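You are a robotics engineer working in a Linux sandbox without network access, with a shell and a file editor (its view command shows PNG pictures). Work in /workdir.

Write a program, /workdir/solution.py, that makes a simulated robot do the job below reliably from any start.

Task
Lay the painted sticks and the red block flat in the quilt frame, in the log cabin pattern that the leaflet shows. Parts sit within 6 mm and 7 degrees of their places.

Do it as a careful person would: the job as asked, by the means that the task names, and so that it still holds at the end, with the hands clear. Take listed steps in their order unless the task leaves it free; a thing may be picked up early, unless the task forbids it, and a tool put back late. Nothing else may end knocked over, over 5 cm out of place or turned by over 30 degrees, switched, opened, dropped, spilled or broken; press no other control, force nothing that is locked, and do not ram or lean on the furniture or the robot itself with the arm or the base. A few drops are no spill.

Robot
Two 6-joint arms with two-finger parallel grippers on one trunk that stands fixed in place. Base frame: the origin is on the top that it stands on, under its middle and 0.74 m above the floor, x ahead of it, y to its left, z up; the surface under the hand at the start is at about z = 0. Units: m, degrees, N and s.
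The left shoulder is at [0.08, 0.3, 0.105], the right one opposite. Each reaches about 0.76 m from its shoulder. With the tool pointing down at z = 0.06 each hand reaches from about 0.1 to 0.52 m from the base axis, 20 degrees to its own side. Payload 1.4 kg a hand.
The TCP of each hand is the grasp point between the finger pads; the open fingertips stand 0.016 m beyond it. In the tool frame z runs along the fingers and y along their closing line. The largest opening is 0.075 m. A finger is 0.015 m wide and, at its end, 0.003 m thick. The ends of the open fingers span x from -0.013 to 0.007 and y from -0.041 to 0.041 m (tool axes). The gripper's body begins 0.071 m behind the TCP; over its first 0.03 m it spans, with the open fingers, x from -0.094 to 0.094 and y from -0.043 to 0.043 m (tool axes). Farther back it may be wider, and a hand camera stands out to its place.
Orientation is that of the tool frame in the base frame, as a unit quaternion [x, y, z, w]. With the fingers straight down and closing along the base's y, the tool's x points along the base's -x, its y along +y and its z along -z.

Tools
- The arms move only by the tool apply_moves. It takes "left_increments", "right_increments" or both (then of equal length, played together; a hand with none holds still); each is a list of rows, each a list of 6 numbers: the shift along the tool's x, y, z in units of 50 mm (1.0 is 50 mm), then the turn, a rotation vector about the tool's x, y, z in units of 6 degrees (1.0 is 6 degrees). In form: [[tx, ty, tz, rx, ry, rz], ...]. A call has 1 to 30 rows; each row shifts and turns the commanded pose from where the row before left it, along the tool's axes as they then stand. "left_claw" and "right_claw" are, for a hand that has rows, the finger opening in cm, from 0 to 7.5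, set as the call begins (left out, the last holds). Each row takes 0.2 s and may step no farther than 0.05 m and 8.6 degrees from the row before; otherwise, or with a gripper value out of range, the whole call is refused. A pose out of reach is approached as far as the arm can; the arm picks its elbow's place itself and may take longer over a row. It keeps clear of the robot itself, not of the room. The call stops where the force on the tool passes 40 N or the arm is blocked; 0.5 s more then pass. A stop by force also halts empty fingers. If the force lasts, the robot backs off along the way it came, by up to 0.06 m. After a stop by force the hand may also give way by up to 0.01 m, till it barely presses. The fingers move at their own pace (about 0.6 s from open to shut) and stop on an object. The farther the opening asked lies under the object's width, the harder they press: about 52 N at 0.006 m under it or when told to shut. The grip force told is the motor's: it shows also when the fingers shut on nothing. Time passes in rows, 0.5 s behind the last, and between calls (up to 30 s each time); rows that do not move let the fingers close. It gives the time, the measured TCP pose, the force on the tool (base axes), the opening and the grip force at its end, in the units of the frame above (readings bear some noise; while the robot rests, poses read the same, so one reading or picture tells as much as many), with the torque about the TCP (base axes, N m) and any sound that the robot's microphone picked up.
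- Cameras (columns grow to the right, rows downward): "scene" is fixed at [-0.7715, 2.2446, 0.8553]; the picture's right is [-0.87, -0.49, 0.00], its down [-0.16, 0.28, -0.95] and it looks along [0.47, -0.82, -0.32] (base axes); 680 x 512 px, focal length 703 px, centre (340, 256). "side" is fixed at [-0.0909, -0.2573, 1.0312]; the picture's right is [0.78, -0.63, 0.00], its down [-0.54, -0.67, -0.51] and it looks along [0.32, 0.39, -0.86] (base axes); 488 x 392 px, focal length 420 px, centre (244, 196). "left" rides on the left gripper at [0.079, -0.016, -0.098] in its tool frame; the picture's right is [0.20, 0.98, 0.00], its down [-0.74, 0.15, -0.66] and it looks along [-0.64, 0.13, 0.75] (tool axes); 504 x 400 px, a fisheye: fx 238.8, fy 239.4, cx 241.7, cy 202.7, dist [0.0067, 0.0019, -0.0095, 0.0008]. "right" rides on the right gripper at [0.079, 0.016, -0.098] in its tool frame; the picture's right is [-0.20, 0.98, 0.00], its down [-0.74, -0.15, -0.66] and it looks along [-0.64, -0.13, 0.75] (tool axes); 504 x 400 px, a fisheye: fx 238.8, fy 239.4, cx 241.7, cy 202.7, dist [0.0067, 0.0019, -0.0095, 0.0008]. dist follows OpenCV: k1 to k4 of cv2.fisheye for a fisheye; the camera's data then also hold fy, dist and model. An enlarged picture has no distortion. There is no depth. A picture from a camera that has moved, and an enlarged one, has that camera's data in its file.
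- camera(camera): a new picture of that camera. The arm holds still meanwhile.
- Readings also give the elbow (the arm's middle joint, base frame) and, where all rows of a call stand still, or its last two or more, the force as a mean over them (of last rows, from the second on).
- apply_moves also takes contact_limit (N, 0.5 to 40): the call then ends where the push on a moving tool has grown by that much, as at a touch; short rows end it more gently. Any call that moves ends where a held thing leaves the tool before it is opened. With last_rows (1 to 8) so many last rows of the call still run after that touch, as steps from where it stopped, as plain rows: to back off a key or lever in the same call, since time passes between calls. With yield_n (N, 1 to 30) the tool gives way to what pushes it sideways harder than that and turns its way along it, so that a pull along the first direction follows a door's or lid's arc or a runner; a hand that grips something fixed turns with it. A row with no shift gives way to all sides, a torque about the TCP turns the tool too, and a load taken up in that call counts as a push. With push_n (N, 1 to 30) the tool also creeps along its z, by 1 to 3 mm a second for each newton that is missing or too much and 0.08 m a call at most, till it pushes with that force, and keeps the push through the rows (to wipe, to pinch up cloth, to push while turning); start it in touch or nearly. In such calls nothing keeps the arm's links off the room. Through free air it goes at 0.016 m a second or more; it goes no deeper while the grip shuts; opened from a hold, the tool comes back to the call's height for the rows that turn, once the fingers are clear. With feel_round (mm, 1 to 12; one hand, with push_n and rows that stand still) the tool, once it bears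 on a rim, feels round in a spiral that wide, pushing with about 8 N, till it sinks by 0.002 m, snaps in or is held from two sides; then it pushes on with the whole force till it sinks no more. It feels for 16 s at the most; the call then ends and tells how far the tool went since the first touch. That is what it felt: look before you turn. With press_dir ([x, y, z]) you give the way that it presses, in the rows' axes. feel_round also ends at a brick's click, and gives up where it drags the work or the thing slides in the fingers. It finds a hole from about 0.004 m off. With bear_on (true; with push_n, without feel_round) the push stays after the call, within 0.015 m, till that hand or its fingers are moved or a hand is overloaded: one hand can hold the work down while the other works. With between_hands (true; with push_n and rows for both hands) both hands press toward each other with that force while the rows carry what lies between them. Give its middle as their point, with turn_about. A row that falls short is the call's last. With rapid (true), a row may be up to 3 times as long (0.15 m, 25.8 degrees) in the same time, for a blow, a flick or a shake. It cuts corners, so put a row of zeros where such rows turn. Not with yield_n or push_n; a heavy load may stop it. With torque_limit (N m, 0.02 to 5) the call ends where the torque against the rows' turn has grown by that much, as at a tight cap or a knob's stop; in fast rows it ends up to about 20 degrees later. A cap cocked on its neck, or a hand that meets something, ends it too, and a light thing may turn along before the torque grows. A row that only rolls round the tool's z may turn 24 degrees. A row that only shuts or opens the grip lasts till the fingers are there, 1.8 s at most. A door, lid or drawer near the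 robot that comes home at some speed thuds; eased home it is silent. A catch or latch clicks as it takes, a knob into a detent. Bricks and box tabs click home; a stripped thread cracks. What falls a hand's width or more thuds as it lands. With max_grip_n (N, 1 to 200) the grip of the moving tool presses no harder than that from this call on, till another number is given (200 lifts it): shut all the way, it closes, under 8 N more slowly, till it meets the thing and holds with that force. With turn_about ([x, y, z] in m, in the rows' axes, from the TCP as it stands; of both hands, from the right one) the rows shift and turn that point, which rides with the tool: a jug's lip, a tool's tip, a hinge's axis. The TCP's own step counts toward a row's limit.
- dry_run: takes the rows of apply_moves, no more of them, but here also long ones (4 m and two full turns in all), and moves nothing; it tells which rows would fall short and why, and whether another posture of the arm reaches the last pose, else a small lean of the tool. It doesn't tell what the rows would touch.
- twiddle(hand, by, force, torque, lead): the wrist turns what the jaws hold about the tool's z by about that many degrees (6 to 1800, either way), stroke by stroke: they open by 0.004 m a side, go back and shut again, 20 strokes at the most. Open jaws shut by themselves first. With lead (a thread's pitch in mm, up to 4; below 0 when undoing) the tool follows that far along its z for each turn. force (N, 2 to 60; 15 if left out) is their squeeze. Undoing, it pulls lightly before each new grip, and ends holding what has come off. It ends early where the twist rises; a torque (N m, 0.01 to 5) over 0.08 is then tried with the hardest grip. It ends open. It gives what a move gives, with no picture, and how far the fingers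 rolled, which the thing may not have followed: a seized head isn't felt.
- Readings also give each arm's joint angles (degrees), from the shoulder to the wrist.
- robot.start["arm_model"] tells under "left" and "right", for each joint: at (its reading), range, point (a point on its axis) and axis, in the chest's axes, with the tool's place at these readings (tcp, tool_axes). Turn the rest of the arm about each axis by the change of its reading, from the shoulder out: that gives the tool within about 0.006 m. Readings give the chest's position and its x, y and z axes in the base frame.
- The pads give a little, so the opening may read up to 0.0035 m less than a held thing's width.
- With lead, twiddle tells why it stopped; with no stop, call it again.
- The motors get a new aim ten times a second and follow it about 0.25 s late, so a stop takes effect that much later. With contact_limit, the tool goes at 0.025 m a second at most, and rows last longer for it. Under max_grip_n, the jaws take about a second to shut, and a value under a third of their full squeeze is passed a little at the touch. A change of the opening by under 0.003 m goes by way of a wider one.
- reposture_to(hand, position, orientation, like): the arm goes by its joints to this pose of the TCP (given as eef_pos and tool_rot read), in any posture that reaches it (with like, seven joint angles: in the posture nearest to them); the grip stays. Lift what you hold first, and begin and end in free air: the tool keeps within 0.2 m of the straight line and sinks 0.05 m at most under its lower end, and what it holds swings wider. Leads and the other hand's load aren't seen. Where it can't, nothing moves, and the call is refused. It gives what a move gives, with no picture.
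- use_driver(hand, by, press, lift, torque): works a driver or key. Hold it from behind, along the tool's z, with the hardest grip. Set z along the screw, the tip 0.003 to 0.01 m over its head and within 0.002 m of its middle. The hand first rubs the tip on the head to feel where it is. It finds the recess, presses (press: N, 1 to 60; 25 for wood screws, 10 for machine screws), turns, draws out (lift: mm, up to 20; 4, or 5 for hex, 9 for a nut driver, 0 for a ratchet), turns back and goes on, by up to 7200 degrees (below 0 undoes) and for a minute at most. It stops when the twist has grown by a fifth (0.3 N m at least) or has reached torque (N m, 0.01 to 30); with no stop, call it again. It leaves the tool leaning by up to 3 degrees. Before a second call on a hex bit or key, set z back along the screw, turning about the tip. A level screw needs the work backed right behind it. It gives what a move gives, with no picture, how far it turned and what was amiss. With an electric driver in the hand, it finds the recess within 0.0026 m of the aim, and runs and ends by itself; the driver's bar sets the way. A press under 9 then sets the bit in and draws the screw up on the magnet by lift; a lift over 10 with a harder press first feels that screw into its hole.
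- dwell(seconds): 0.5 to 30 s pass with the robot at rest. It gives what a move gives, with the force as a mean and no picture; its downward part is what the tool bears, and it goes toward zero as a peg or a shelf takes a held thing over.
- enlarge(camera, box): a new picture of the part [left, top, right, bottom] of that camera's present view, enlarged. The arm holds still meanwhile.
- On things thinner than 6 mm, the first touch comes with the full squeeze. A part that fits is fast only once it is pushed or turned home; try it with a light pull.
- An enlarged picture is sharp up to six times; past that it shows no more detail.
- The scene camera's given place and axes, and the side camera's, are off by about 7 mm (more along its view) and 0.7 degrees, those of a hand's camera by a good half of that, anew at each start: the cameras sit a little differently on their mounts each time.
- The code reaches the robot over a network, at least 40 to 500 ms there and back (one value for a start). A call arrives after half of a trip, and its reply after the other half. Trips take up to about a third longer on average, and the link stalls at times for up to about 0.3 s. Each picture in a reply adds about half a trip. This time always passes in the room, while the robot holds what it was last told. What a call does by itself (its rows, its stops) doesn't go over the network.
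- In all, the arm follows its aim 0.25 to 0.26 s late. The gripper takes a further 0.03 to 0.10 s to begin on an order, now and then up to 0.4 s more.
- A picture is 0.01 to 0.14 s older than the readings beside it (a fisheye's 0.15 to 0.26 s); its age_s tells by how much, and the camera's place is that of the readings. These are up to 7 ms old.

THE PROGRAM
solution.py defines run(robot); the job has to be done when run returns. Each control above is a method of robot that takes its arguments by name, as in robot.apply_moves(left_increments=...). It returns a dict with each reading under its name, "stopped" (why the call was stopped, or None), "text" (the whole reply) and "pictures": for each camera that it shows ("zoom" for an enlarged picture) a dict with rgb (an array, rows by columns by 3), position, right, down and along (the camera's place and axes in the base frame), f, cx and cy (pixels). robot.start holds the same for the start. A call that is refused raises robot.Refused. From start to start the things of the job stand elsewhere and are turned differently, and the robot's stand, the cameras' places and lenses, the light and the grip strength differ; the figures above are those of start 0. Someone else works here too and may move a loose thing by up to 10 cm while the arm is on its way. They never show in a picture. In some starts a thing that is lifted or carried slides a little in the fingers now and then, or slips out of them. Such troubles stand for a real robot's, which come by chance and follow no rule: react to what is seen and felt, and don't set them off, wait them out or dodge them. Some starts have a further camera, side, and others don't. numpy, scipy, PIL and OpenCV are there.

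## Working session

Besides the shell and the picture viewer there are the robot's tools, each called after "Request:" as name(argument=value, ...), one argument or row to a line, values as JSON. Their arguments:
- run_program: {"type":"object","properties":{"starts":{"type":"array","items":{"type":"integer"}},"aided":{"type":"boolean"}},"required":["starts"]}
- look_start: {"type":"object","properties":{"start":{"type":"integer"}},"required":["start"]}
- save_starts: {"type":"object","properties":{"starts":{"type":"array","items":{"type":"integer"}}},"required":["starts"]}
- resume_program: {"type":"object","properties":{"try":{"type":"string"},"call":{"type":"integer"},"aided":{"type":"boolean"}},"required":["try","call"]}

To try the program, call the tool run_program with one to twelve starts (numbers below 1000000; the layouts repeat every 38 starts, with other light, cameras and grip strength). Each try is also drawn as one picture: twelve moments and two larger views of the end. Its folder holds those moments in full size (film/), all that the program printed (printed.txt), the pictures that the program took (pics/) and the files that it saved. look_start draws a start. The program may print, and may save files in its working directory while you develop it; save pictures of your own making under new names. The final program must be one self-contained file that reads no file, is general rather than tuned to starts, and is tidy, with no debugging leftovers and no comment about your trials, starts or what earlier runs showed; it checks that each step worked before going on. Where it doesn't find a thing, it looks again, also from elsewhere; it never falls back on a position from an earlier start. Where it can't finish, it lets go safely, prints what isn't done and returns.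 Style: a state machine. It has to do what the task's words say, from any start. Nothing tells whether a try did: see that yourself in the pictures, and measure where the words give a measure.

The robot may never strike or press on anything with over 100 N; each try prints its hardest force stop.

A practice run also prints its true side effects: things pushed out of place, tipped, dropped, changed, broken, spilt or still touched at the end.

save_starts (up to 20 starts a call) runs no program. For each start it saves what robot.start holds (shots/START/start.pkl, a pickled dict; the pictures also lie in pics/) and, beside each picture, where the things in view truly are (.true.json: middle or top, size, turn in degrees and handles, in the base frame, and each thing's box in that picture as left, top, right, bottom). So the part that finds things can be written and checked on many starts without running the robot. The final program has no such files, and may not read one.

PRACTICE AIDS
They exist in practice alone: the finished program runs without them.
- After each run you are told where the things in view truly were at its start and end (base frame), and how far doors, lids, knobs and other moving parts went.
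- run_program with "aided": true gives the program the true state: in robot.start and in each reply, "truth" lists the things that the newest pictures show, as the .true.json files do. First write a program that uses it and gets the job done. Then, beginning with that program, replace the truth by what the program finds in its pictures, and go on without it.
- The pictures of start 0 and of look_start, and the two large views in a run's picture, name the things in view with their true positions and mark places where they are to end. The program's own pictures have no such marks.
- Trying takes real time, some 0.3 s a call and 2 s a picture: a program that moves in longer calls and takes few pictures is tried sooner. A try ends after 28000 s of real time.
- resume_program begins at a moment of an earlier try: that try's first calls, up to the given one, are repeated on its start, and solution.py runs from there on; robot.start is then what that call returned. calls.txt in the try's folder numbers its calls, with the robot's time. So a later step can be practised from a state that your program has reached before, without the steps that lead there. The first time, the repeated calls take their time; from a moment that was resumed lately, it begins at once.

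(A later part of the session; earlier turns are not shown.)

```bash
cd /workdir; cat src/p50_calibration.py; cat dev/devkit.py dev/sum.py
```

```text
# --------------------------------------------------------------------------- calibration

# One finger in tool axes, from its inner face outward, and the housing behind both.
FINGER = MM * np.array([(7, 0, 16), (-5, 0, 16), (7, 3, 16), (-5, 3, 16), (10, 7, -13), (-30, 7, -13),
                        (14, 22, -52), (-30, 22, -52), (14, 0, -66), (-30, 0, -66), (14, 22, -66)])
HOUSING = MM * np.stack(grid((-20, 24), (-52, 0, 52), (-60, -150)), -1)
FINGER_APEX = MM * np.array([5.3, 1.7, 13.2])


def both_fingers(points, opening):
    return (points + (0, opening / 2, 0)) * np.array([[(1, -1, 1)], [(1, 1, 1)]])


@dataclass
class Shot:
    """A picture with the arm's readings, each joint's last direction, the finger opening,
    and the boxes of the robot that may hide things."""

    model: "ArmModel"
    rgb: np.ndarray
    readings: np.ndarray
    trend: np.ndarray
    opening: float
    screens: list

    def picture(self):
        model = self.model
        camera = model.tool(self.readings, self.trend) @ model.mount()
        return Picture(self.rgb, model.lens, camera, model.blind_spot(self.opening))


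class ArmModel:
    """Where an arm's tool and camera truly are, given its motors' readings."""

    ZEROS, MOUNT, SAG, PLAY, STAND = np.split(np.arange(29), [6, 12, 18, 24])
    USUAL = np.r_[np.zeros(12), DEG * np.array([0, 0.04, 0.04, 0.3, 0.45, 0]),
                  DEG * np.array([0.14, 0.04, 0.03, 0.03, 0.06, 0.14]), 0, 0, -3.5 * MM, 0, -0.85 * DEG]
    SPREAD = np.r_[DEG * np.array([0.7, 0.6, 1.2, 2.2, 2.2, 2.4]), [2.5 * MM] * 3, [0.3 * DEG] * 3,
                   DEG * np.array([0.01, 0.05, 0.2, 0.2, 0.3, 0.01]), [0.07 * DEG] * 6,
                   MM * np.array([7, 3, 2.5]), [0.25 * DEG] * 2]

    def __init__(self, start, hand):
        data = start["pictures"][hand]
        self.kinematics, self.lens = Kinematics(start, hand), Lens(data)
        camera = make_pose(data["position"], np.c_[data["right"], data["down"], data["along"]])
        self.given_mount = inv(self.kinematics.forward(self.kinematics.read(start, hand))) @ camera
        self.errors = self.USUAL.copy()
        self.fingertips = None
        rows, columns = data["rgb"].shape[:2]
        self.size = rows, columns
        self.border = self.lens.all_rays[..., 2] < np.cos(61 * DEG)

    def stand(self, errors):
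        ahead, left, lift, roll, pitch = np.moveaxis(errors[..., self.STAND], -1, 0)
        x, y = self.kinematics.base
        return shift(x + ahead, y + left, lift) @ turn(0, roll) @ turn(1, pitch) @ shift(-x, -y)

    def slack(self, joints, trend, errors):
        return (errors[..., self.ZEROS] + errors[..., self.SAG] * self.kinematics.load(joints)
                - errors[..., self.PLAY] * trend)

    def tool(self, readings, trend=0.0, errors=None):
        errors = self.errors if errors is None else errors
        return self.stand(errors) @ self.kinematics.forward(readings + self.slack(readings, trend, errors))

    def mount(self, errors=None):
        return self.given_mount @ from_vector((self.errors if errors is None else errors)[..., self.MOUNT])

    def readings_for(self, pose):
        """The readings at which the tool truly has this pose."""
        joints = self.kinematics.inverse(inv(self.stand(self.errors)) @ pose)
        return joints - self.slack(joints - self.errors[self.ZEROS], 0.0, self.errors)

    def blind_spot(self, opening):
        """The pixels that the gripper may cover, and those outside the lens's circle."""
        mask = np.zeros(self.size, np.uint8)
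        for points in (*both_fingers(FINGER, opening), HOUSING):
            pixels = self.lens.project(carry(inv(self.mount()), points))
            cv2.fillConvexPoly(mask, cv2.convexHull(np.round(pixels).astype(np.int32)), 1)
        margin = 7 if self.fingertips else 21
        return (cv2.dilate(mask, np.ones((margin, margin))) > 0) | self.border

    def tip_pixels(self, opening, errors):
        return self.lens.project(carry(inv(self.mount(errors)), both_fingers(FINGER_APEX, opening)[:, 0]))

    def find_fingertips(self, shots):
        """The open fingers are what stays dark in all pictures; note where their tips show."""
        grey = np.percentile([shot.rgb.mean(2) / np.median(shot.rgb) for shot in shots], 70, axis=0)
        offsets = np.stack(np.meshgrid(*[np.arange(-26, 26, 0.25)] * 2), -1)
        opening, tips = shots[-1].opening, []
        for expected in self.tip_pixels(opening, self.errors):
            patch = sample(grey.astype(np.float32), expected + offsets)
            dark = patch < (patch.min() + np.median(patch[:40])) / 2
            _, labels, stats, _ = cv2.connectedComponentsWithStats(dark.astype(np.uint8))
            finger = offsets[labels == 1 + stats[1:, cv2.CC_STAT_AREA].argmax()]
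            tips.append(expected + finger[finger[:, 1] < finger[:, 1].min() + 1].mean(0))
        self.fingertips = opening, np.array(tips)


class Sighting:
    """A flat-lying thing as one shot shows it, with the weight that each direction deserves."""

    NOISE = np.diag(np.r_[[0.3 * MM] * 3, [0.07 * DEG] * 3] ** 2)
    VAGUE = np.diag(np.r_[[30 * MM] * 3, [15 * DEG] * 3] ** -2.0)

    def __init__(self, thing, shot, picture, fit, height, score):
        self.thing, self.shot, self.pose, self.height = thing, shot, fit.pose, height
        self.range = np.linalg.norm(fit.pose[:3, 3] - picture.camera[:3, 3])
        self.score, self.merit = score, score / self.range ** 2
        self.seen = inv(picture.camera) @ fit.pose
        covariance = np.linalg.inv(fit.weight + self.VAGUE)
        self.bias = covariance @ fit.pull
        lever = np.eye(6)
        lever[:3, 3:] = np.cross(np.eye(3), inv(self.seen)[:3, 3])
        self.root = np.linalg.cholesky(np.linalg.inv(covariance + lever @ self.NOISE @ lever.T)).T


def calibrate(models, sightings):
    """Solve the arms' errors: things lie flat, and mostly stay put from one sighting to the next."""
    size, count = len(ArmModel.USUAL), len(sightings)
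    first = size * len(models)
    heights = np.array([each.height for each in sightings])
    seen, bias, root = (np.array([getattr(each, key) for each in sightings]) for key in ("seen", "bias", "root"))
    poses = np.array([each.shot.model.tool(each.shot.readings, each.shot.trend) @ each.shot.model.mount()
                      for each in sightings]) @ seen
    places = np.c_[poses[:, :2, 3], yaw_of(poses)]
    links, last = [], {}
    for index, each in enumerate(sightings):
        if each.thing in last:
            links.append((last[each.thing], index))
        last[each.thing] = index
    nudges = 1e-5 * np.eye(size + 4, size + 3, -1)[:, None]
    for tolerance in (300, 100, 30, 15, 8, 5, 4, 4):
        normal, gradient = np.zeros((first + 3 * count,) * 2), np.zeros(first + 3 * count)

        def add(columns, slope, miss, limit=np.inf):
            trust = 1 / (1 + miss @ miss / limit ** 2) ** 2
            normal[np.ix_(columns, columns)] += trust * slope.T @ slope + 1e-3 * np.eye(len(columns))
            gradient[columns] += trust * slope.T @ miss

        for number, model in enumerate(models):
            own = number * size + np.arange(size)
            errors = model.errors + nudges[..., :size]
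            add(own, np.diag(1 / model.SPREAD), (model.errors - model.USUAL) / model.SPREAD)
            if model.fingertips:
                opening, tips = model.fingertips
                misses = (model.tip_pixels(opening, errors[:size + 1, 0]) - tips).reshape(-1, 4) / 0.5
                add(own, (misses[1:] - misses[0]).T / 1e-5, misses[0])
            mine = [index for index, each in enumerate(sightings) if each.shot.model is model]
            if not mine:
                continue
            readings, trends = (np.array([getattr(sightings[index].shot, key) for index in mine])
                                for key in ("readings", "trend"))
            cameras = model.tool(readings, trends, errors) @ model.mount(errors)
            flat = flat_pose(*np.moveaxis(places[mine] + nudges[..., size:], -1, 0), heights[mine])
            misses = np.einsum("nij,pnj->npi", root[mine], to_vector(inv(cameras @ seen[mine]) @ flat) - bias[mine])
            for index, miss in zip(mine, misses):
                add(np.r_[own, first + 3 * index + np.arange(3)], (miss[1:] - miss[0]).T / 1e-5, miss[0], 2 * tolerance)
        for before, after in links:
            scale = 1 / np.array([0.3 * MM, 0.3 * MM, 0.2 * DEG])
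            moved = places[after] - places[before]
            moved[2] = wrap(moved[2], sightings[after].thing.period)
            add(first + np.add.outer([3 * before, 3 * after], np.arange(3)).ravel(),
                np.hstack([np.diag(-scale), np.diag(scale)]), moved * scale, tolerance)
        change = -np.linalg.solve(normal, gradient)
        for model, errors in zip(models, change[:first].reshape(-1, size)):
            model.errors = model.errors + errors
        places += change[first:].reshape(-1, 3)
    for each, place in zip(sightings, places):
        each.pose = flat_pose(*place, each.height)


"""dev wrapper: logs states, calls, fits; pickles the job for resuming."""
import os,sys,time,pickle,json,traceback
os.environ['OMP_NUM_THREADS']=os.environ['OPENBLAS_NUM_THREADS']='1'
import numpy as np,cv2
cv2.setNumThreads(1)
import quilt as Q
from quilt import *
np.set_printoptions(precision=1,suppress=True,linewidth=200)
U=np.r_[[1e3]*3,[1/DEG]*3]
class G: calls=0;clock=0;f=None;looks=0;truth={};job=None;dir='.'
def log(*a):
    if G.f: print(*a,file=G.f,flush=True)
class Rob:
    def __init__(s,r): s.r=r;s.start=r.start;s.Refused=r.Refused
    def __getattr__(s,n):
        def f(**k):
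            r=getattr(s.r,n)(**k);G.calls+=1;G.clock=r.get('clock',G.clock)
            if r.get('truth'): G.truth={t['name']:t for t in r['truth']}
            if r.get('stopped'): log('   STOP',G.calls,r['stopped'])
            if n=='dry_run' and 'would fall' in r['text']: log('   dry',r['text'][:150].replace('\n',' '))
            t=r.get('text','')
            for line in t.split('\n'):
                if 'out of reach' in line and n!='dry_run': log('   SHORT',G.calls,line[line.index(':')+1:][:150],'q',r.get(line.split()[0]+'_joint angles'))
                if 'sound' in line or 'heard' in line or 'thud' in line: log('   SOUND',G.calls,line[:150])
            G.last=r
            return r
        return f
RGB={}
class P(pickle.Pickler):
    def persistent_id(s,o):
        if isinstance(o,Rob): return ('robot',)
        if isinstance(o,type) and o.__name__=='Refused': return ('refused',)
        if isinstance(o,np.ndarray) and o.nbytes>150000:
            if id(o) not in RGB:
                f=os.path.abspath(f'st/a{len(RGB)}.npy');np.save(f,o);RGB[id(o)]=(f,o)
            return ('npy',RGB[id(o)][0])
def load(f,robot=None):
    C={}
    class UP(pickle.Unpickler):
        def persistent_load(s,p):
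            if p[0]=='robot': return robot
            if p[0]=='refused': return robot.Refused if robot else Trouble
            if p[1] not in C:
                C[p[1]]=np.load(p[1]) if p[0]=='npy' else cv2.imread(p[1])[...,::-1].copy();RGB[id(C[p[1]])]=(p[1],C[p[1]])
            return C[p[1]]
    return UP(open(f,'rb')).load()
def hook(cls,name,after):
    f=getattr(cls,name)
    def g(*a,**k):
        r=f(*a,**k);after(r,*a,**k);return r
    setattr(cls,name,g)
def install():
    def fit(r,pic,thing,guess,spread,reach,solids=()):
        if getattr(pic,'n',None) is None: return
        pic.fits.append((thing.name,np.vstack([pic.project(carry(r.pose,o.points)) for o in thing.outlines]).astype(np.float32),r.good() or len(r.visible)>4 and r.firm(.45)))
        pickle.dump(pic.fits,open(f'st/l{pic.n}.fit','wb'))
        if sys._getframe(2).f_code.co_name.startswith('track'):
            log('     fit',sys._getframe(2).f_code.co_name[6:],thing.name[:12],'d',to_vector(inv(guess)@r.pose)*U,*(('vis',r.visible,'sup',r.support) if len(r.visible)==4 else ('%.1f/%.1f'%(r.support.sum(),r.visible.sum()),'%.2f'%r.least_share,'' if r.firm(.45) or len(r.visible)==8 else 'WEAK')),'str %.1f'%r.strain)
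    hook(Picture,'fit',fit)
    def look(r,job):
        r[1].n=G.calls;r[1].fits=[];cv2.imwrite(f'st/l{G.calls}.png',r[0].rgb[...,::-1]);s=r[0]
        pickle.dump(dict(hand=job.arm.hand,readings=s.readings,trend=s.trend,opening=s.opening,screens=s.screens,truth=G.truth),open(f'st/l{G.calls}.shot','wb'))
        log('   look',G.calls,job.arm.hand,'tcp',job.arm.tool[:3,3]*1e3)
    hook(Job,'look',look)
    hook(Arm,'go',lambda r,arm,*a,**k:log('   go',G.calls,sys._getframe(2).f_code.co_name,'miss',r*1e3,'F',G.last.get(arm.hand+'_wrist_force')))
    def sent(r,arm,*a,**k):
        d=(arm.aim-arm.readings)/DEG
        if abs(d).max()>2.5 or abs(d-np.clip(d,*(arm.lag(arm.readings)/DEG))).max()>.9 and arm.tool[2,3]>.045: log('   DEV',G.calls,d,'q',arm.readings/DEG)
    hook(Arm,'send',sent)
    def record(name):
        f=getattr(Arm,name)
        def g(arm,*a,**k):
            b=(arm.readings,arm.aim);c=G.clock
            try: return f(arm,*a,**k)
            finally:
                with open('moves.pkl','ab') as o: pickle.dump(dict(n=G.calls,kind=name,hand=arm.hand,q0=b[0],a0=b[1],aims=a[0] if a else None,q=arm.readings,a=arm.aim,held=bool(arm.held),z=arm.tool[2,3],load=arm.kinematics.load(arm.readings),dt=G.clock-c,F=G.last.get(arm.hand+'_wrist_force'),who=[x.name for x in traceback.extract_stack()[-6:-1]]),o)
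        setattr(Arm,name,g)
    record('send');record('anchor')
    hook(Arm,'set_fingers',lambda r,arm,o:log('   fingers',G.calls,'%.1f -> %.1f'%(o*1e3,arm.opening*1e3)))
    hook(Arm,'anchor',lambda r,arm:log('   anchor',G.calls,sys._getframe(2).f_code.co_name))
    hook(World,'offset',lambda r,w,p,q:log('   offset',r*U) if sys._getframe(2).f_code.co_name=='judge' else 0)
    def hunted(r,sc,part,views,*a):
        t=G.truth.get(part.name);f=G.truth.get('quilt frame')
        log('   hunt %.2f'%r[0],r[1] is not None and (r[1][:3,3]*1e3,'yaw %.0f tilt %.0f'%(yaw_of(r[1])/DEG,np.arccos(r[1][2,2])/DEG)),t and (np.array(t['centre'])*1e3,t['yaw'],t['tilt']))
    hook(Scout,'hunt',hunted)
    hook(Scout,'paint_in_slots',lambda r,*a:log('   shares',(r.mean(1)*100).astype(int)))
    hook(Planner,'tug',lambda r,P,p:log('   tug',r[0].hand,'move',(carry(r[1][[0,-1]],[(0,0,TIP)])[:,0,:2]*1e3).ravel(),'lean',np.arccos(-r[1][:,2,2])/DEG))
    hook(Way,'heights',lambda r,*a:log('   heights',r*1e3,a[0].ledges*1e3))
    hook(Planner,'way_in',lambda r,*a:log('   way',r and (r.lead,r.gap,round(r.flip/DEG))) if sys._getframe(2).f_code.co_name=='insert' else 0)
STATES='plan locate judge begin survey calibrate chart choose search approach grasp put_down bring find_frame insert check push press drag recover inspect finish'.split()
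def describe(job,n):
    p=job.part;x=''
    if n in('approach','drag') and p.pose is not None:
        x=f'at {p.pose[:3,3]*1e3} yaw {yaw_of(p.pose)/DEG:.0f}'
        if n=='approach': k=job.pick;x+=f' {k.arm.hand} {"direct" if k.direct else "RELAY"} grasp {to_vector(k.grasp)[:3]*1e3} z {k.grasp[:3,2].round(2).tolist()} open {k.opening*1e3:.0f}'
    return (p.name if p else '')+' '+x
def report(job):
    T=G.truth
    if 'quilt frame' not in T: return
    f=T['quilt frame'];y=yaw_of(job.world.frame.pose);F=flat_pose(*f['centre'][:2],y+wrap(f['yaw']*DEG-y,np.pi/2));out=[]
    for p in job.world.parts:
        if p.name in T:
            t=T[p.name];o=inv(F@p.slot)@flat_pose(*t['centre'][:2],t['yaw']*DEG,t['centre'][2]);out.append((np.linalg.norm(o[:3,3])*1e3,abs(wrap(yaw_of(o),p.period))/DEG,t['tilt']))
    log('TRUTH n',len(out),'worst mm/deg/tilt',np.max(out,0))
def inject(robot,chance):
    rg=np.random.default_rng(int(abs(sum(robot.start['left_joint angles']))*10+robot.start['pictures']['left']['rgb'].sum()%1000))
    if rg.random()<.5: return
    log('INJECTING')
    def maybe(r,arm,*a,**k):
        if arm.held and arm.opening>.01 and sys._getframe(2).f_code.co_name in('travel','grasp') and rg.random()<chance:
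            for claw in(arm.opening*100+1.2,0.): robot.apply_moves(**{arm.hand+'_increments':[[0.]*6]*2,arm.hand+'_claw':float(claw)})
            log('   DROPPED',arm.held.name,arm.tool[:3,3]*1e3);arm.send(np.tile(arm.aim,(1,1)))
    hook(Arm,'follow',maybe)
def main(robot,resume=None,after=None,until=None,drops=0):
    os.makedirs('st',exist_ok=True);G.f=open('log.txt','w');robot=Rob(robot);install()
    if resume:
        G.calls,first,job=load(resume,robot);refresh(job)
    else: job,first=Job(robot),'begin'
    G.job=job
    if drops: inject(robot,drops)
    for n in STATES:
        if hasattr(Job,n):
            def mk(n,f):
                def g(self):
                    if until and until(self,n): return None
                    log(f'{G.calls} t={G.clock:.0f} cpu={time.process_time():.0f} {n.upper()}',describe(self,n))
                    if self.charted or n in('chart','calibrate'): P(open(f'st/s{G.calls}_{n}.pkl','wb')).dump((G.calls,n,self))
                    try: r=f(self)
                    except (Trouble,robot.Refused) as e: log('   TROUBLE',e);raise
                    if n=='chart':
                        w=self.world;log('   leaflet',w.leaflet and w.leaflet.pose[:2,3]*1e3,'trays',[(t.pose[:2,3]*1e3,(t.boxes[0][1][1]*1e3).round(),(t.boxes[1][1][1]*1e3).round()) for t in w.trays],'frame',w.frame.pose[:2,3]*1e3,[sum(e.shot.model is a.model for e in self.frame_sightings) for a in self.arms])
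                        log('   seen',{p.name[0]+p.paint[:3]:(len(self.scout.believe(p)),len(p.sightings)) for p in w.parts})
                    return r
                g.__name__=n;return g
            setattr(Job,n,mk(n,getattr(Job,n)))
    try:
        if after: after(job,robot)
        else: job.run(getattr(job,first))
    except Exception: log(traceback.format_exc());raise
    finally:
        log('END',G.calls,G.clock,'laid',len(job.world.laid),'troubles',job.troubles)
    if robot.start.get('truth'): robot.camera(camera='scene');report(job)
def refresh(job):
    """bring an old pickled job up to the present classes"""
    r=job.arms[0].robot;fresh=Job(Rob(type('R',(),dict(start=pickle.load(open('/workdir/shots/0/start.pkl','rb')),Refused=r.Refused if r else Trouble))))
    job.mishaps=fresh.mishaps
    for a,b in [(job,fresh),(job.world,fresh.world),(job.planner,fresh.planner),(job.scout,fresh.scout)]:
        for k,v in b.__dict__.items(): a.__dict__.setdefault(k,v)
    for p,q in zip(job.world.parts,fresh.world.parts):
        keep={k:getattr(p,k) for k in('pose','sightings','askew','last_place') if hasattr(p,k)};p.__dict__.update(q.__dict__);p.__dict__.update(keep)
    job.world.set_laid(job.world.laid)
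import sys,glob,re
for d in sorted(glob.glob('/workdir/runs/'+sys.argv[1]+'*'),key=lambda d:int(d.split('start')[-1])):
    L=open(d+'/log.txt').read().split('\n');print('==',d.split('/')[-1]);seq=[];cur=None
    ab=dict(SEARCH='S',APPROACH='a',GRASP='g',PUT_DOWN='D',BRING='b',FIND_FRAME='F',INSERT='i',CHECK='c',PUSH='p',PRESS='P',DRAG='G',RECOVER='R',INSPECT='I',SURVEY='V',CALIBRATE='K',CHART='H',NUDGE='N',LOCATE='L',JUDGE='')
    for l in L:
        m=re.match(r'(\d+) t=(\d+) cpu=(\d+) ([A-Z_]+) ?(\w+)? ?(\w+)?',l)
        if m:
            n=m[5] and m[5][0]+m[6][:3]
            if m[4]!='CHOOSE' and n!=cur: cur=n;seq.append(f' {n}@{m[1]}:')
            seq.append(ab.get(m[4],''))
        elif 'TROUBLE' in l: seq.append('['+l.split('TROUBLE ')[1][-28:]+']')
        elif 'SHORT' in l: seq.append('<'+l.split('SHORT ')[1][:110]+'>' if len(sys.argv)>2 else '<s>')
        elif 'DROPPED' in l: seq.append('!')
        elif 'SOUND' in l: seq.append('<snd>')
        elif l.startswith(('END','TRUTH','Traceback')): seq.append('\n'+l)
    print(''.join(seq))
```

Request:
run_program(
  starts=[73,74,75,114,152,88,94,90,98,109,77,78],
  aided=true,
)

```text
start 73: the program ran to its end; ended at 1663 s after 1061 calls; force stops 0; side effects: none; picture: runs/030_start73/film.png
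truly, at the start (base frame, m): quilt frame middle [0.275, 0.302, 0.01], turned -96.0 degrees; red block middle [0.139, 0.5, 0.009], turned 17.0 degrees; short yellow stick middle [0.482, 0.425, 0.009], turned -63.0 degrees; long yellow stick middle [0.378, 0.666, 0.014], turned 44.0 degrees; short teal stick middle [0.163, -0.087, 0.009], turned 140.0 degrees; long teal stick middle [0.454, 0.309, 0.009], turned 107.0 degrees; short pink stick middle [0.35, 0.787, 0.009], turned -54.0 degrees; long pink stick middle [0.24, 0.646, 0.014], turned 36.0 degrees; short purple stick middle [0.296, 0.021, 0.014], turned 179.0 degrees; long purple stick middle [0.452, 0.072, 0.014], turned 21.0 degrees; short beige stick middle [0.322, 0.497, 0.014], turned 178.0 degrees; long beige stick middle [0.419, 0.535, 0.014], turned 0.0 degrees; short blue stick middle [0.093, 0.139, 0.009], turned 52.0 degrees; long blue stick middle [0.41, -0.07, 0.014], turned 0.0 degrees; short white stick middle [0.529, 0.734, 0.009], turned 82.0 degrees; long white stick middle [0.401, 0.585, 0.014], turned 0.0 degrees
truly, at the end (base frame, m): quilt frame middle [0.275, 0.302, 0.01], turned -96.0 degrees; red block middle [0.274, 0.302, 0.02], turned -97.0 degrees; short yellow stick middle [0.274, 0.273, 0.02], turned -6.0 degrees; long yellow stick middle [0.302, 0.288, 0.02], turned -96.0 degrees; short teal stick middle [0.288, 0.329, 0.02], turned 174.0 degrees; long teal stick middle [0.246, 0.303, 0.02], turned -96.0 degrees; short pink stick middle [0.269, 0.256, 0.02], turned -6.0 degrees; long pink stick middle [0.32, 0.287, 0.02], turned -96.0 degrees; short purple stick middle [0.289, 0.347, 0.02], turned 174.0 degrees; long purple stick middle [0.229, 0.307, 0.02], turned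 84.0 degrees; short beige stick middle [0.267, 0.238, 0.02], turned 174.0 degrees; long beige stick middle [0.338, 0.286, 0.02], turned -96.0 degrees; short blue stick middle [0.289, 0.365, 0.02], turned 174.0 degrees; long blue stick middle [0.211, 0.309, 0.02], turned -96.0 degrees; short white stick middle [0.267, 0.221, 0.02], turned -6.0 degrees; long white stick middle [0.355, 0.284, 0.02], turned -96.0 degrees
short white stick: the fingers shut to 0 mm, which is not its width
short pink stick: the fingers came down on something
short yellow stick: the left arm fell short of its mark
All parts lie in the frame.

start 74: the program ran to its end; ended at 1715 s after 1045 calls; force stops 0; side effects: none; picture: runs/030_start74/film.png
truly, at the start (base frame, m): quilt frame middle [0.232, 0.124, 0.01], turned -88.0 degrees; red block middle [0.462, 0.25, 0.009], turned -13.0 degrees; short yellow stick middle [0.133, 0.366, 0.009], turned -10.0 degrees; long yellow stick middle [0.394, 0.265, 0.009], turned 71.0 degrees; short teal stick middle [0.127, -0.08, 0.009], turned 25.0 degrees; long teal stick middle [0.446, -0.07, 0.014], turned 0.0 degrees; short pink stick middle [0.436, 0.653, 0.009], turned 115.0 degrees; long pink stick middle [0.256, 0.614, 0.009], turned 160.0 degrees; short purple stick middle [0.34, -0.265, 0.014], turned 7.0 degrees; long purple stick middle [0.428, -0.12, 0.014], turned 0.0 degrees; short beige stick middle [0.26, 0.357, 0.014], turned -14.0 degrees; long beige stick middle [0.468, 0.123, 0.009], turned -112.0 degrees; short blue stick middle [0.281, -0.12, 0.014], turned 0.0 degrees; long blue stick middle [0.41, -0.22, 0.014], turned 0.0 degrees; short white stick middle [0.29, 0.535, 0.014], turned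 0.0 degrees; long white stick middle [0.401, 0.435, 0.014], turned 0.0 degrees
truly, at the end (base frame, m): quilt frame middle [0.232, 0.124, 0.01], turned -88.0 degrees; red block middle [0.23, 0.124, 0.02], turned 93.0 degrees; short yellow stick middle [0.232, 0.095, 0.02], turned -178.0 degrees; long yellow stick middle [0.261, 0.117, 0.02], turned -88.0 degrees; short teal stick middle [0.241, 0.153, 0.02], turned -178.0 degrees; long teal stick middle [0.203, 0.124, 0.02], turned -88.0 degrees; short pink stick middle [0.232, 0.077, 0.02], turned -178.0 degrees; long pink stick middle [0.279, 0.116, 0.02], turned 92.0 degrees; short purple stick middle [0.238, 0.17, 0.02], turned -178.0 degrees; long purple stick middle [0.185, 0.121, 0.02], turned 92.0 degrees; short beige stick middle [0.233, 0.06, 0.02], turned 2.0 degrees; long beige stick middle [0.296, 0.117, 0.02], turned 92.0 degrees; short blue stick middle [0.238, 0.188, 0.02], turned 2.0 degrees; long blue stick middle [0.168, 0.121, 0.02], turned 92.0 degrees; short white stick middle [0.234, 0.042, 0.02], turned 2.0 degrees; long white stick middle [0.314, 0.118, 0.02], turned -88.0 degrees
long teal stick: the fingers shut to 0 mm, which is not its width
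All parts lie in the frame.

start 75: the program ran to its end; ended at 1750 s after 1158 calls; force stops 0; side effects: none; picture: runs/030_start75/film.png
truly, at the start (base frame, m): quilt frame middle [0.329, 0.302, 0.01], turned -95.0 degrees; red block middle [0.53, 0.556, 0.009], turned 8.0 degrees; short yellow stick middle [0.147, 0.488, 0.009], turned -179.0 degrees; long yellow stick middle [0.641, 0.677, 0.009], turned 163.0 degrees; short teal stick middle [0.118, 0.178, 0.009], turned 71.0 degrees; long teal stick middle [0.455, -0.083, 0.014], turned -5.0 degrees; short pink stick middle [0.135, 0.415, 0.009], turned -64.0 degrees; long pink stick middle [0.37, 0.791, 0.009], turned 15.0 degrees; short purple stick middle [0.26, -0.084, 0.014], turned -3.0 degrees; long purple stick middle [0.422, 0.16, 0.009], turned -1.0 degrees; short beige stick middle [0.24, 0.53, 0.014], turned 52.0 degrees; long beige stick middle [0.419, 0.535, 0.014], turned 0.0 degrees; short blue stick middle [0.284, 0.015, 0.014], turned -3.0 degrees; long blue stick middle [0.394, -0.122, 0.014], turned 172.0 degrees; short white stick middle [0.466, 0.872, 0.009], turned 156.0 degrees; long white stick middle [0.416, 0.691, 0.014], turned 5.0 degrees
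truly, at the end (base frame, m): quilt frame middle [0.329, 0.302, 0.01], turned -95.0 degrees; red block middle [0.328, 0.3, 0.02], turned 175.0 degrees; short yellow stick middle [0.325, 0.273, 0.02], turned 175.0 degrees; long yellow stick middle [0.357, 0.291, 0.02], turned -95.0 degrees; short teal stick middle [0.339, 0.33, 0.02], turned 175.0 degrees; long teal stick middle [0.3, 0.306, 0.02], turned 85.0 degrees; short pink stick middle [0.323, 0.256, 0.02], turned 175.0 degrees; long pink stick middle [0.374, 0.291, 0.02], turned 85.0 degrees; short purple stick middle [0.343, 0.347, 0.02], turned -5.0 degrees; long purple stick middle [0.283, 0.307, 0.02], turned 85.0 degrees; short beige stick middle [0.323, 0.238, 0.02], turned -5.0 degrees; long beige stick middle [0.392, 0.286, 0.02], turned -95.0 degrees; short blue stick middle [0.344, 0.365, 0.02], turned -5.0 degrees; long blue stick middle [0.265, 0.309, 0.02], turned -95.0 degrees; short white stick middle [0.322, 0.221, 0.02], turned -5.0 degrees; long white stick middle [0.409, 0.285, 0.02], turned 85.0 degrees
short white stick: the fingers shut to 0 mm, which is not its width
All parts lie in the frame.

start 114: the program ran to its end; ended at 1904 s after 1038 calls; force stops 0; side effects: none; picture: runs/030_start114/film.png
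truly, at the start (base frame, m): quilt frame middle [0.278, 0.299, 0.01], turned 15.0 degrees; red block middle [0.662, 0.561, 0.009], turned -133.0 degrees; short yellow stick middle [0.645, 0.752, 0.009], turned 139.0 degrees; long yellow stick middle [0.462, 0.353, 0.009], turned 122.0 degrees; short teal stick middle [0.152, -0.077, 0.009], turned 176.0 degrees; long teal stick middle [0.494, 0.282, 0.009], turned 160.0 degrees; short pink stick middle [0.281, 0.514, 0.014], turned 106.0 degrees; long pink stick middle [0.114, 0.531, 0.009], turned 40.0 degrees; short purple stick middle [0.239, -0.082, 0.014], turned 33.0 degrees; long purple stick middle [0.367, -0.149, 0.009], turned -176.0 degrees; short beige stick middle [0.507, 0.845, 0.009], turned -14.0 degrees; long beige stick middle [0.441, 0.529, 0.014], turned -33.0 degrees; short blue stick middle [0.122, 0.043, 0.009], turned -106.0 degrees; long blue stick middle [0.41, -0.07, 0.014], turned 0.0 degrees; short white stick middle [0.29, 0.685, 0.014], turned 0.0 degrees; long white stick middle [0.277, 0.619, 0.014], turned 175.0 degrees
truly, at the end (base frame, m): quilt frame middle [0.278, 0.299, 0.01], turned 15.0 degrees; red block middle [0.662, 0.561, 0.009], turned -133.0 degrees; short yellow stick middle [0.645, 0.752, 0.009], turned 139.0 degrees; long yellow stick middle [0.462, 0.353, 0.009], turned 122.0 degrees; short teal stick middle [0.152, -0.077, 0.009], turned 176.0 degrees; long teal stick middle [0.494, 0.282, 0.009], turned 160.0 degrees; short pink stick middle [0.281, 0.514, 0.014], turned 106.0 degrees; long pink stick middle [0.114, 0.531, 0.009], turned 40.0 degrees; short purple stick middle [0.239, -0.082, 0.014], turned 33.0 degrees; long purple stick middle [0.367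, -0.149, 0.009], turned -176.0 degrees; short beige stick middle [0.472, 0.85, 0.009], turned -22.0 degrees; long beige stick middle [0.342, 0.308, 0.02], turned -75.0 degrees; short blue stick middle [0.271, 0.364, 0.02], turned 15.0 degrees; long blue stick middle [0.216, 0.284, 0.02], turned -75.0 degrees; short white stick middle [0.298, 0.22, 0.02], turned 15.0 degrees; long white stick middle [0.36, 0.311, 0.02], turned 105.0 degrees
short beige stick: the fingers shut to 0 mm, which is not its width
short beige stick: the fingers shut to 0 mm, which is not its width
short beige stick: no hand can get at it
short beige stick: the fingers shut to 0 mm, which is not its width
short beige stick: the fingers shut to 0 mm, which is not its width
short beige stick: it is not where it was thought
short beige stick: no hand can get at it
short beige stick: the fingers shut to 0 mm, which is not its width
short beige stick: the fingers shut to 0 mm, which is not its width
short beige stick: it is not where it was thought

start 152: the program ran to its end; ended at 1862 s after 1167 calls; force stops 0; side effects: none; picture: runs/030_start152/film.png
truly, at the start (base frame, m): quilt frame middle [0.278, 0.299, 0.01], turned 15.0 degrees; red block middle [0.662, 0.561, 0.009], turned -133.0 degrees; short yellow stick middle [0.645, 0.752, 0.009], turned 139.0 degrees; long yellow stick middle [0.462, 0.353, 0.009], turned 122.0 degrees; short teal stick middle [0.152, -0.077, 0.009], turned 176.0 degrees; long teal stick middle [0.494, 0.282, 0.009], turned 160.0 degrees; short pink stick middle [0.281, 0.514, 0.014], turned 106.0 degrees; long pink stick middle [0.114, 0.531, 0.009], turned 40.0 degrees; short purple stick middle [0.239, -0.082, 0.014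], turned 33.0 degrees; long purple stick middle [0.367, -0.149, 0.009], turned -176.0 degrees; short beige stick middle [0.507, 0.845, 0.009], turned -14.0 degrees; long beige stick middle [0.441, 0.529, 0.014], turned -33.0 degrees; short blue stick middle [0.122, 0.043, 0.009], turned -106.0 degrees; long blue stick middle [0.41, -0.07, 0.014], turned 0.0 degrees; short white stick middle [0.29, 0.685, 0.014], turned 0.0 degrees; long white stick middle [0.277, 0.619, 0.014], turned 175.0 degrees
truly, at the end (base frame, m): quilt frame middle [0.278, 0.299, 0.01], turned 15.0 degrees; red block middle [0.686, 0.566, 0.009], turned -141.0 degrees; short yellow stick middle [0.284, 0.271, 0.02], turned -165.0 degrees; long yellow stick middle [0.309, 0.296, 0.02], turned 105.0 degrees; short teal stick middle [0.278, 0.329, 0.02], turned -165.0 degrees; long teal stick middle [0.25, 0.293, 0.02], turned 105.0 degrees; short pink stick middle [0.291, 0.255, 0.02], turned 15.0 degrees; long pink stick middle [0.326, 0.301, 0.02], turned -75.0 degrees; short purple stick middle [0.276, 0.347, 0.02], turned 15.0 degrees; long purple stick middle [0.233, 0.288, 0.02], turned -75.0 degrees; short beige stick middle [0.293, 0.237, 0.02], turned 15.0 degrees; long beige stick middle [0.343, 0.306, 0.02], turned -75.0 degrees; short blue stick middle [0.271, 0.364, 0.02], turned 15.0 degrees; long blue stick middle [0.216, 0.284, 0.02], turned -75.0 degrees; short white stick middle [0.298, 0.22, 0.02], turned 15.0 degrees; long white stick middle [0.359, 0.311, 0.02], turned 105.0 degrees
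red block: the fingers shut to 0 mm, which is not its width
red block: no hand can get at it
red block: no hand can get at it
red block: no hand can get at it
red block: no hand can get at it
red block: no hand can get at it
red block: no hand can get at it
red block: no hand can get at it
red block: no hand can get at it
red block: no hand can get at it
red block: no hand can get at it
red block: no hand can get at it

start 88: the program ran to its end; ended at 1812 s after 1171 calls; force stops 0; side effects: none; picture: runs/030_start88/film.png
truly, at the start (base frame, m): quilt frame middle [0.278, 0.277, 0.01], turned 4.0 degrees; red block middle [0.399, 0.637, 0.014], turned -160.0 degrees; short yellow stick middle [0.118, 0.381, 0.009], turned 57.0 degrees; long yellow stick middle [0.32, 0.684, 0.014], turned -133.0 degrees; short teal stick middle [0.119, 0.142, 0.009], turned -160.0 degrees; long teal stick middle [0.52, 0.028, 0.009], turned -92.0 degrees; short pink stick middle [0.601, 0.591, 0.009], turned -51.0 degrees; long pink stick middle [0.668, 0.711, 0.009], turned 91.0 degrees; short purple stick middle [0.269, -0.041, 0.014], turned 93.0 degrees; long purple stick middle [0.428, 0.03, 0.014], turned 0.0 degrees; short beige stick middle [0.272, 0.635, 0.014], turned 0.0 degrees; long beige stick middle [0.419, 0.535, 0.014], turned 0.0 degrees; short blue stick middle [0.144, -0.077, 0.009], turned 96.0 degrees; long blue stick middle [0.41, -0.07, 0.014], turned 0.0 degrees; short white stick middle [0.118, 0.549, 0.009], turned 102.0 degrees; long white stick middle [0.453, 0.638, 0.014], turned -86.0 degrees
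truly, at the end (base frame, m): quilt frame middle [0.278, 0.277, 0.01], turned 4.0 degrees; red block middle [0.276, 0.275, 0.02], turned 4.0 degrees; short yellow stick middle [0.278, 0.248, 0.02], turned -177.0 degrees; long yellow stick middle [0.307, 0.268, 0.02], turned 94.0 degrees; short teal stick middle [0.285, 0.305, 0.02], turned -177.0 degrees; long teal stick middle [0.249, 0.273, 0.02], turned -86.0 degrees; short pink stick middle [0.28, 0.23, 0.02], turned 4.0 degrees; long pink stick middle [0.325, 0.27, 0.02], turned -86.0 degrees; short purple stick middle [0.285, 0.324, 0.02], turned -176.0 degrees; long purple stick middle [0.232, 0.275, 0.02], turned -86.0 degrees; short beige stick middle [0.281, 0.213, 0.02], turned 4.0 degrees; long beige stick middle [0.342, 0.272, 0.02], turned -86.0 degrees; short blue stick middle [0.284, 0.341, 0.02], turned -176.0 degrees; long blue stick middle [0.214, 0.273, 0.02], turned -86.0 degrees; short white stick middle [0.283, 0.195, 0.02], turned 4.0 degrees; long white stick middle [0.36, 0.273, 0.02], turned 94.0 degrees
All parts lie in the frame.

start 94: the program ran to its end; ended at 1896 s after 1163 calls; force stops 0; side effects: none; picture: runs/030_start94/film.png
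truly, at the start (base frame, m): quilt frame middle [0.327, 0.287, 0.01], turned -90.0 degrees; red block middle [0.271, 0.477, 0.014], turned 136.0 degrees; short yellow stick middle [0.37, 0.506, 0.014], turned -156.0 degrees; long yellow stick middle [0.431, 0.548, 0.014], turned -49.0 degrees; short teal stick middle [0.153, -0.011, 0.009], turned 165.0 degrees; long teal stick middle [0.528, 0.021, 0.009], turned 75.0 degrees; short pink stick middle [0.167, 0.32, 0.009], turned 1.0 degrees; long pink stick middle [0.533, 0.827, 0.009], turned -159.0 degrees; short purple stick middle [0.306, -0.087, 0.014], turned -33.0 degrees; long purple stick middle [0.428, 0.03, 0.014], turned 0.0 degrees; short beige stick middle [0.306, 0.64, 0.014], turned 2.0 degrees; long beige stick middle [0.597, 0.656, 0.009], turned 69.0 degrees; short blue stick middle [0.15, 0.186, 0.009], turned -68.0 degrees; long blue stick middle [0.452, -0.148, 0.009], turned -180.0 degrees; short white stick middle [0.29, 0.685, 0.014], turned 0.0 degrees; long white stick middle [0.117, 0.452, 0.009], turned -56.0 degrees
truly, at the end (base frame, m): quilt frame middle [0.327, 0.287, 0.01], turned -90.0 degrees; red block middle [0.326, 0.286, 0.02], turned 88.0 degrees; short yellow stick middle [0.325, 0.258, 0.02], turned 180.0 degrees; long yellow stick middle [0.355, 0.276, 0.02], turned 90.0 degrees; short teal stick middle [0.335, 0.316, 0.02], turned 180.0 degrees; long teal stick middle [0.298, 0.285, 0.02], turned 90.0 degrees; short pink stick middle [0.325, 0.241, 0.02], turned 180.0 degrees; long pink stick middle [0.373, 0.277, 0.02], turned 90.0 degrees; short purple stick middle [0.337, 0.333, 0.02], turned 0.0 degrees; long purple stick middle [0.28, 0.288, 0.02], turned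 -90.0 degrees; short beige stick middle [0.326, 0.223, 0.02], turned 0.0 degrees; long beige stick middle [0.391, 0.277, 0.02], turned -90.0 degrees; short blue stick middle [0.337, 0.351, 0.02], turned 0.0 degrees; long blue stick middle [0.263, 0.287, 0.02], turned 90.0 degrees; short white stick middle [0.327, 0.205, 0.02], turned 0.0 degrees; long white stick middle [0.408, 0.278, 0.02], turned 90.0 degrees
All parts lie in the frame.

start 90: the program ran to its end; ended at 1760 s after 1160 calls; force stops 0; side effects: none; picture: runs/030_start90/film.png
truly, at the start (base frame, m): quilt frame middle [0.313, 0.083, 0.01], turned -95.0 degrees; red block middle [0.379, 0.38, 0.014], turned 18.0 degrees; short yellow stick middle [0.146, 0.271, 0.009], turned -61.0 degrees; long yellow stick middle [0.384, 0.232, 0.009], turned -171.0 degrees; short teal stick middle [0.331, -0.18, 0.014], turned 166.0 degrees; long teal stick middle [0.48, -0.105, 0.014], turned -76.0 degrees; short pink stick middle [0.455, 0.492, 0.014], turned 177.0 degrees; long pink stick middle [0.554, 0.55, 0.009], turned -92.0 degrees; short purple stick middle [0.273, -0.374, 0.009], turned -139.0 degrees; long purple stick middle [0.525, -0.213, 0.009], turned 90.0 degrees; short beige stick middle [0.247, 0.409, 0.014], turned -95.0 degrees; long beige stick middle [0.485, 0.154, 0.009], turned -124.0 degrees; short blue stick middle [0.089, -0.096, 0.009], turned 116.0 degrees; long blue stick middle [0.41, -0.27, 0.014], turned 0.0 degrees; short white stick middle [0.29, 0.485, 0.014], turned 0.0 degrees; long white stick middle [0.313, 0.539, 0.009], turned -180.0 degrees
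truly, at the end (base frame, m): quilt frame middle [0.313, 0.083, 0.01], turned -95.0 degrees; red block middle [0.315, 0.081, 0.02], turned -5.0 degrees; short yellow stick middle [0.309, 0.055, 0.02], turned 175.0 degrees; long yellow stick middle [0.341, 0.073, 0.02], turned 85.0 degrees; short teal stick middle [0.323, 0.111, 0.02], turned 175.0 degrees; long teal stick middle [0.284, 0.084, 0.02], turned -95.0 degrees; short pink stick middle [0.308, 0.037, 0.02], turned 175.0 degrees; long pink stick middle [0.359, 0.07, 0.02], turned 85.0 degrees; short purple stick middle [0.325, 0.129, 0.02], turned 175.0 degrees; long purple stick middle [0.267, 0.086, 0.02], turned 85.0 degrees; short beige stick middle [0.307, 0.019, 0.02], turned 175.0 degrees; long beige stick middle [0.376, 0.069, 0.02], turned 85.0 degrees; short blue stick middle [0.327, 0.146, 0.02], turned -5.0 degrees; long blue stick middle [0.249, 0.089, 0.02], turned 85.0 degrees; short white stick middle [0.306, 0.002, 0.02], turned -5.0 degrees; long white stick middle [0.394, 0.068, 0.02], turned 85.0 degrees
red block: its first end did not dip in
red block: its first end did not dip in
All parts lie in the frame.

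start 98: the program ran to its end; ended at 1951 s after 1047 calls; force stops 0; side effects: none; picture: runs/030_start98/film.png
truly, at the start (base frame, m): quilt frame middle [0.302, 0.223, 0.01], turned -88.0 degrees; red block middle [0.098, 0.454, 0.009], turned -51.0 degrees; short yellow stick middle [0.301, 0.494, 0.014], turned 159.0 degrees; long yellow stick middle [0.523, 0.518, 0.009], turned 80.0 degrees; short teal stick middle [0.323, 0.068, 0.014], turned -13.0 degrees; long teal stick middle [0.244, 0.062, 0.014], turned 179.0 degrees; short pink stick middle [0.218, 0.481, 0.014], turned 61.0 degrees; long pink stick middle [0.378, 0.475, 0.014], turned -62.0 degrees; short purple stick middle [0.252, -0.231, 0.009], turned 44.0 degrees; long purple stick middle [0.484, 0.036, 0.014], turned 80.0 degrees; short beige stick middle [0.147, 0.203, 0.009], turned -83.0 degrees; long beige stick middle [0.63, 0.581, 0.009], turned -3.0 degrees; short blue stick middle [0.108, 0.069, 0.009], turned 110.0 degrees; long blue stick middle [0.41, -0.12, 0.014], turned 0.0 degrees; short white stick middle [0.312, 0.631, 0.014], turned 161.0 degrees; long white stick middle [0.269, 0.748, 0.009], turned 8.0 degrees
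truly, at the end (base frame, m): quilt frame middle [0.302, 0.223, 0.01], turned -88.0 degrees; red block middle [0.3, 0.222, 0.02], turned -88.0 degrees; short yellow stick middle [0.301, 0.194, 0.02], turned -178.0 degrees; long yellow stick middle [0.331, 0.214, 0.02], turned -88.0 degrees; short teal stick middle [0.309, 0.252, 0.02], turned 2.0 degrees; long teal stick middle [0.273, 0.223, 0.02], turned 92.0 degrees; short pink stick middle [0.302, 0.177, 0.02], turned 2.0 degrees; long pink stick middle [0.349, 0.215, 0.02], turned 92.0 degrees; short purple stick middle [0.31, 0.27, 0.02], turned 2.0 degrees; long purple stick middle [0.256, 0.222, 0.02], turned -88.0 degrees; short beige stick middle [0.303, 0.159, 0.02], turned 2.0 degrees; long beige stick middle [0.366, 0.217, 0.02], turned -88.0 degrees; short blue stick middle [0.307, 0.287, 0.02], turned -178.0 degrees; long blue stick middle [0.238, 0.22, 0.02], turned 92.0 degrees; short white stick middle [0.306, 0.141, 0.02], turned -178.0 degrees; long white stick middle [0.384, 0.217, 0.02], turned -88.0 degrees
All parts lie in the frame.

start 109: the program ran to its end; ended at 1730 s after 1124 calls; force stops 0; side effects: none; picture: runs/030_start109/film.png
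truly, at the start (base frame, m): quilt frame middle [0.359, 0.29, 0.01], turned -92.0 degrees; red block middle [0.259, 0.636, 0.014], turned -55.0 degrees; short yellow stick middle [0.126, 0.633, 0.009], turned 11.0 degrees; long yellow stick middle [0.608, 0.664, 0.009], turned -151.0 degrees; short teal stick middle [0.521, 0.017, 0.009], turned -88.0 degrees; long teal stick middle [0.45, -0.164, 0.009], turned 145.0 degrees; short pink stick middle [0.152, 0.4, 0.009], turned -110.0 degrees; long pink stick middle [0.444, 0.788, 0.009], turned -10.0 degrees; short purple stick middle [0.343, -0.157, 0.009], turned -14.0 degrees; long purple stick middle [0.344, 0.105, 0.014], turned -21.0 degrees; short beige stick middle [0.261, 0.507, 0.014], turned -96.0 degrees; long beige stick middle [0.116, 0.524, 0.009], turned -102.0 degrees; short blue stick middle [0.269, 0.042, 0.014], turned 0.0 degrees; long blue stick middle [0.31, -0.074, 0.014], turned -13.0 degrees; short white stick middle [0.405, 0.522, 0.014], turned 4.0 degrees; long white stick middle [0.401, 0.585, 0.014], turned 0.0 degrees
truly, at the end (base frame, m): quilt frame middle [0.36, 0.29, 0.01], turned -92.0 degrees; red block middle [0.357, 0.288, 0.02], turned -92.0 degrees; short yellow stick middle [0.357, 0.261, 0.02], turned -3.0 degrees; long yellow stick middle [0.388, 0.278, 0.02], turned 88.0 degrees; short teal stick middle [0.368, 0.318, 0.02], turned 178.0 degrees; long teal stick middle [0.331, 0.292, 0.02], turned -92.0 degrees; short pink stick middle [0.356, 0.243, 0.02], turned 178.0 degrees; long pink stick middle [0.406, 0.277, 0.02], turned -92.0 degrees; short purple stick middle [0.372, 0.335, 0.02], turned -2.0 degrees; long purple stick middle [0.313, 0.292, 0.02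], turned 88.0 degrees; short beige stick middle [0.358, 0.226, 0.02], turned 178.0 degrees; long beige stick middle [0.423, 0.277, 0.02], turned 88.0 degrees; short blue stick middle [0.372, 0.353, 0.02], turned -2.0 degrees; long blue stick middle [0.296, 0.293, 0.02], turned 88.0 degrees; short white stick middle [0.357, 0.208, 0.02], turned -2.0 degrees; long white stick middle [0.441, 0.277, 0.02], turned -92.0 degrees
All parts lie in the frame.

start 77: the program ran to its end; ended at 1951 s after 1112 calls; force stops 0; side effects: none; picture: runs/030_start77/film.png
truly, at the start (base frame, m): quilt frame middle [0.213, 0.009, 0.01], turned 94.0 degrees; red block middle [0.117, 0.205, 0.009], turned -154.0 degrees; short yellow stick middle [0.38, 0.125, 0.009], turned 66.0 degrees; long yellow stick middle [0.589, 0.42, 0.009], turned -167.0 degrees; short teal stick middle [0.133, -0.233, 0.009], turned 130.0 degrees; long teal stick middle [0.482, 0.085, 0.009], turned 132.0 degrees; short pink stick middle [0.334, 0.51, 0.009], turned -14.0 degrees; long pink stick middle [0.284, 0.267, 0.014], turned -100.0 degrees; short purple stick middle [0.249, -0.271, 0.014], turned -169.0 degrees; long purple stick middle [0.384, -0.065, 0.009], turned 113.0 degrees; short beige stick middle [0.272, 0.335, 0.014], turned 0.0 degrees; long beige stick middle [0.439, 0.209, 0.014], turned -156.0 degrees; short blue stick middle [0.3, -0.17, 0.014], turned 1.0 degrees; long blue stick middle [0.41, -0.37, 0.014], turned 0.0 degrees; short white stick middle [0.29, 0.385, 0.014], turned 0.0 degrees; long white stick middle [0.401, 0.285, 0.014], turned 0.0 degrees
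truly, at the end (base frame, m): quilt frame middle [0.212, 0.009, 0.01], turned 94.0 degrees; red block middle [0.214, 0.007, 0.02], turned 4.0 degrees; short yellow stick middle [0.213, -0.02, 0.02], turned -176.0 degrees; long yellow stick middle [0.242, 0.001, 0.02], turned 94.0 degrees; short teal stick middle [0.219, 0.038, 0.02], turned 4.0 degrees; long teal stick middle [0.184, 0.009, 0.02], turned 94.0 degrees; short pink stick middle [0.214, -0.037, 0.02], turned -176.0 degrees; long pink stick middle [0.259, 0.003, 0.02], turned 94.0 degrees; short purple stick middle [0.219, 0.056, 0.02], turned -176.0 degrees; long purple stick middle [0.166, 0.007, 0.02], turned 94.0 degrees; short beige stick middle [0.216, -0.055, 0.02], turned -176.0 degrees; long beige stick middle [0.277, 0.004, 0.02], turned 94.0 degrees; short blue stick middle [0.217, 0.073, 0.02], turned -176.0 degrees; long blue stick middle [0.148, 0.005, 0.02], turned 94.0 degrees; short white stick middle [0.218, -0.072, 0.02], turned 4.0 degrees; long white stick middle [0.294, 0.007, 0.02], turned -86.0 degrees
long black stick: it did not go down
All parts lie in the frame.

start 78: the program ran to its end; ended at 1662 s after 1035 calls; force stops 0; side effects: none; picture: runs/030_start78/film.png
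truly, at the start (base frame, m): quilt frame middle [0.368, 0.24, 0.01], turned 167.0 degrees; red block middle [0.568, 0.566, 0.009], turned 169.0 degrees; short yellow stick middle [0.223, 0.736, 0.009], turned 173.0 degrees; long yellow stick middle [0.347, 0.756, 0.009], turned 79.0 degrees; short teal stick middle [0.299, -0.139, 0.014], turned 92.0 degrees; long teal stick middle [0.446, 0.03, 0.014], turned 0.0 degrees; short pink stick middle [0.182, 0.258, 0.009], turned 83.0 degrees; long pink stick middle [0.317, 0.637, 0.014], turned 151.0 degrees; short purple stick middle [0.114, 0.088, 0.009], turned 89.0 degrees; long purple stick middle [0.428, -0.02, 0.014], turned 0.0 degrees; short beige stick middle [0.315, 0.575, 0.014], turned 174.0 degrees; long beige stick middle [0.419, 0.485, 0.014], turned 0.0 degrees; short blue stick middle [0.431, -0.198, 0.009], turned 0.0 degrees; long blue stick middle [0.41, -0.12, 0.014], turned 0.0 degrees; short white stick middle [0.124, 0.53, 0.009], turned 109.0 degrees; long white stick middle [0.401, 0.535, 0.014], turned 0.0 degrees
truly, at the end (base frame, m): quilt frame middle [0.369, 0.24, 0.01], turned 167.0 degrees; red block middle [0.368, 0.241, 0.02], turned 167.0 degrees; short yellow stick middle [0.361, 0.212, 0.02], turned -13.0 degrees; long yellow stick middle [0.394, 0.223, 0.02], turned -103.0 degrees; short teal stick middle [0.384, 0.266, 0.02], turned 167.0 degrees; long teal stick middle [0.341, 0.247, 0.02], turned 77.0 degrees; short pink stick middle [0.357, 0.195, 0.02], turned 167.0 degrees; long pink stick middle [0.412, 0.22, 0.02], turned -103.0 degrees; short purple stick middle [0.387, 0.283, 0.02], turned 167.0 degrees; long purple stick middle [0.323, 0.249, 0.02], turned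 77.0 degrees; short beige stick middle [0.354, 0.177, 0.02], turned 167.0 degrees; long beige stick middle [0.429, 0.217, 0.02], turned -103.0 degrees; short blue stick middle [0.392, 0.3, 0.02], turned -13.0 degrees; long blue stick middle [0.306, 0.255, 0.02], turned 77.0 degrees; short white stick middle [0.351, 0.16, 0.02], turned -13.0 degrees; long white stick middle [0.446, 0.212, 0.02], turned 77.0 degrees
All parts lie in the frame.
```

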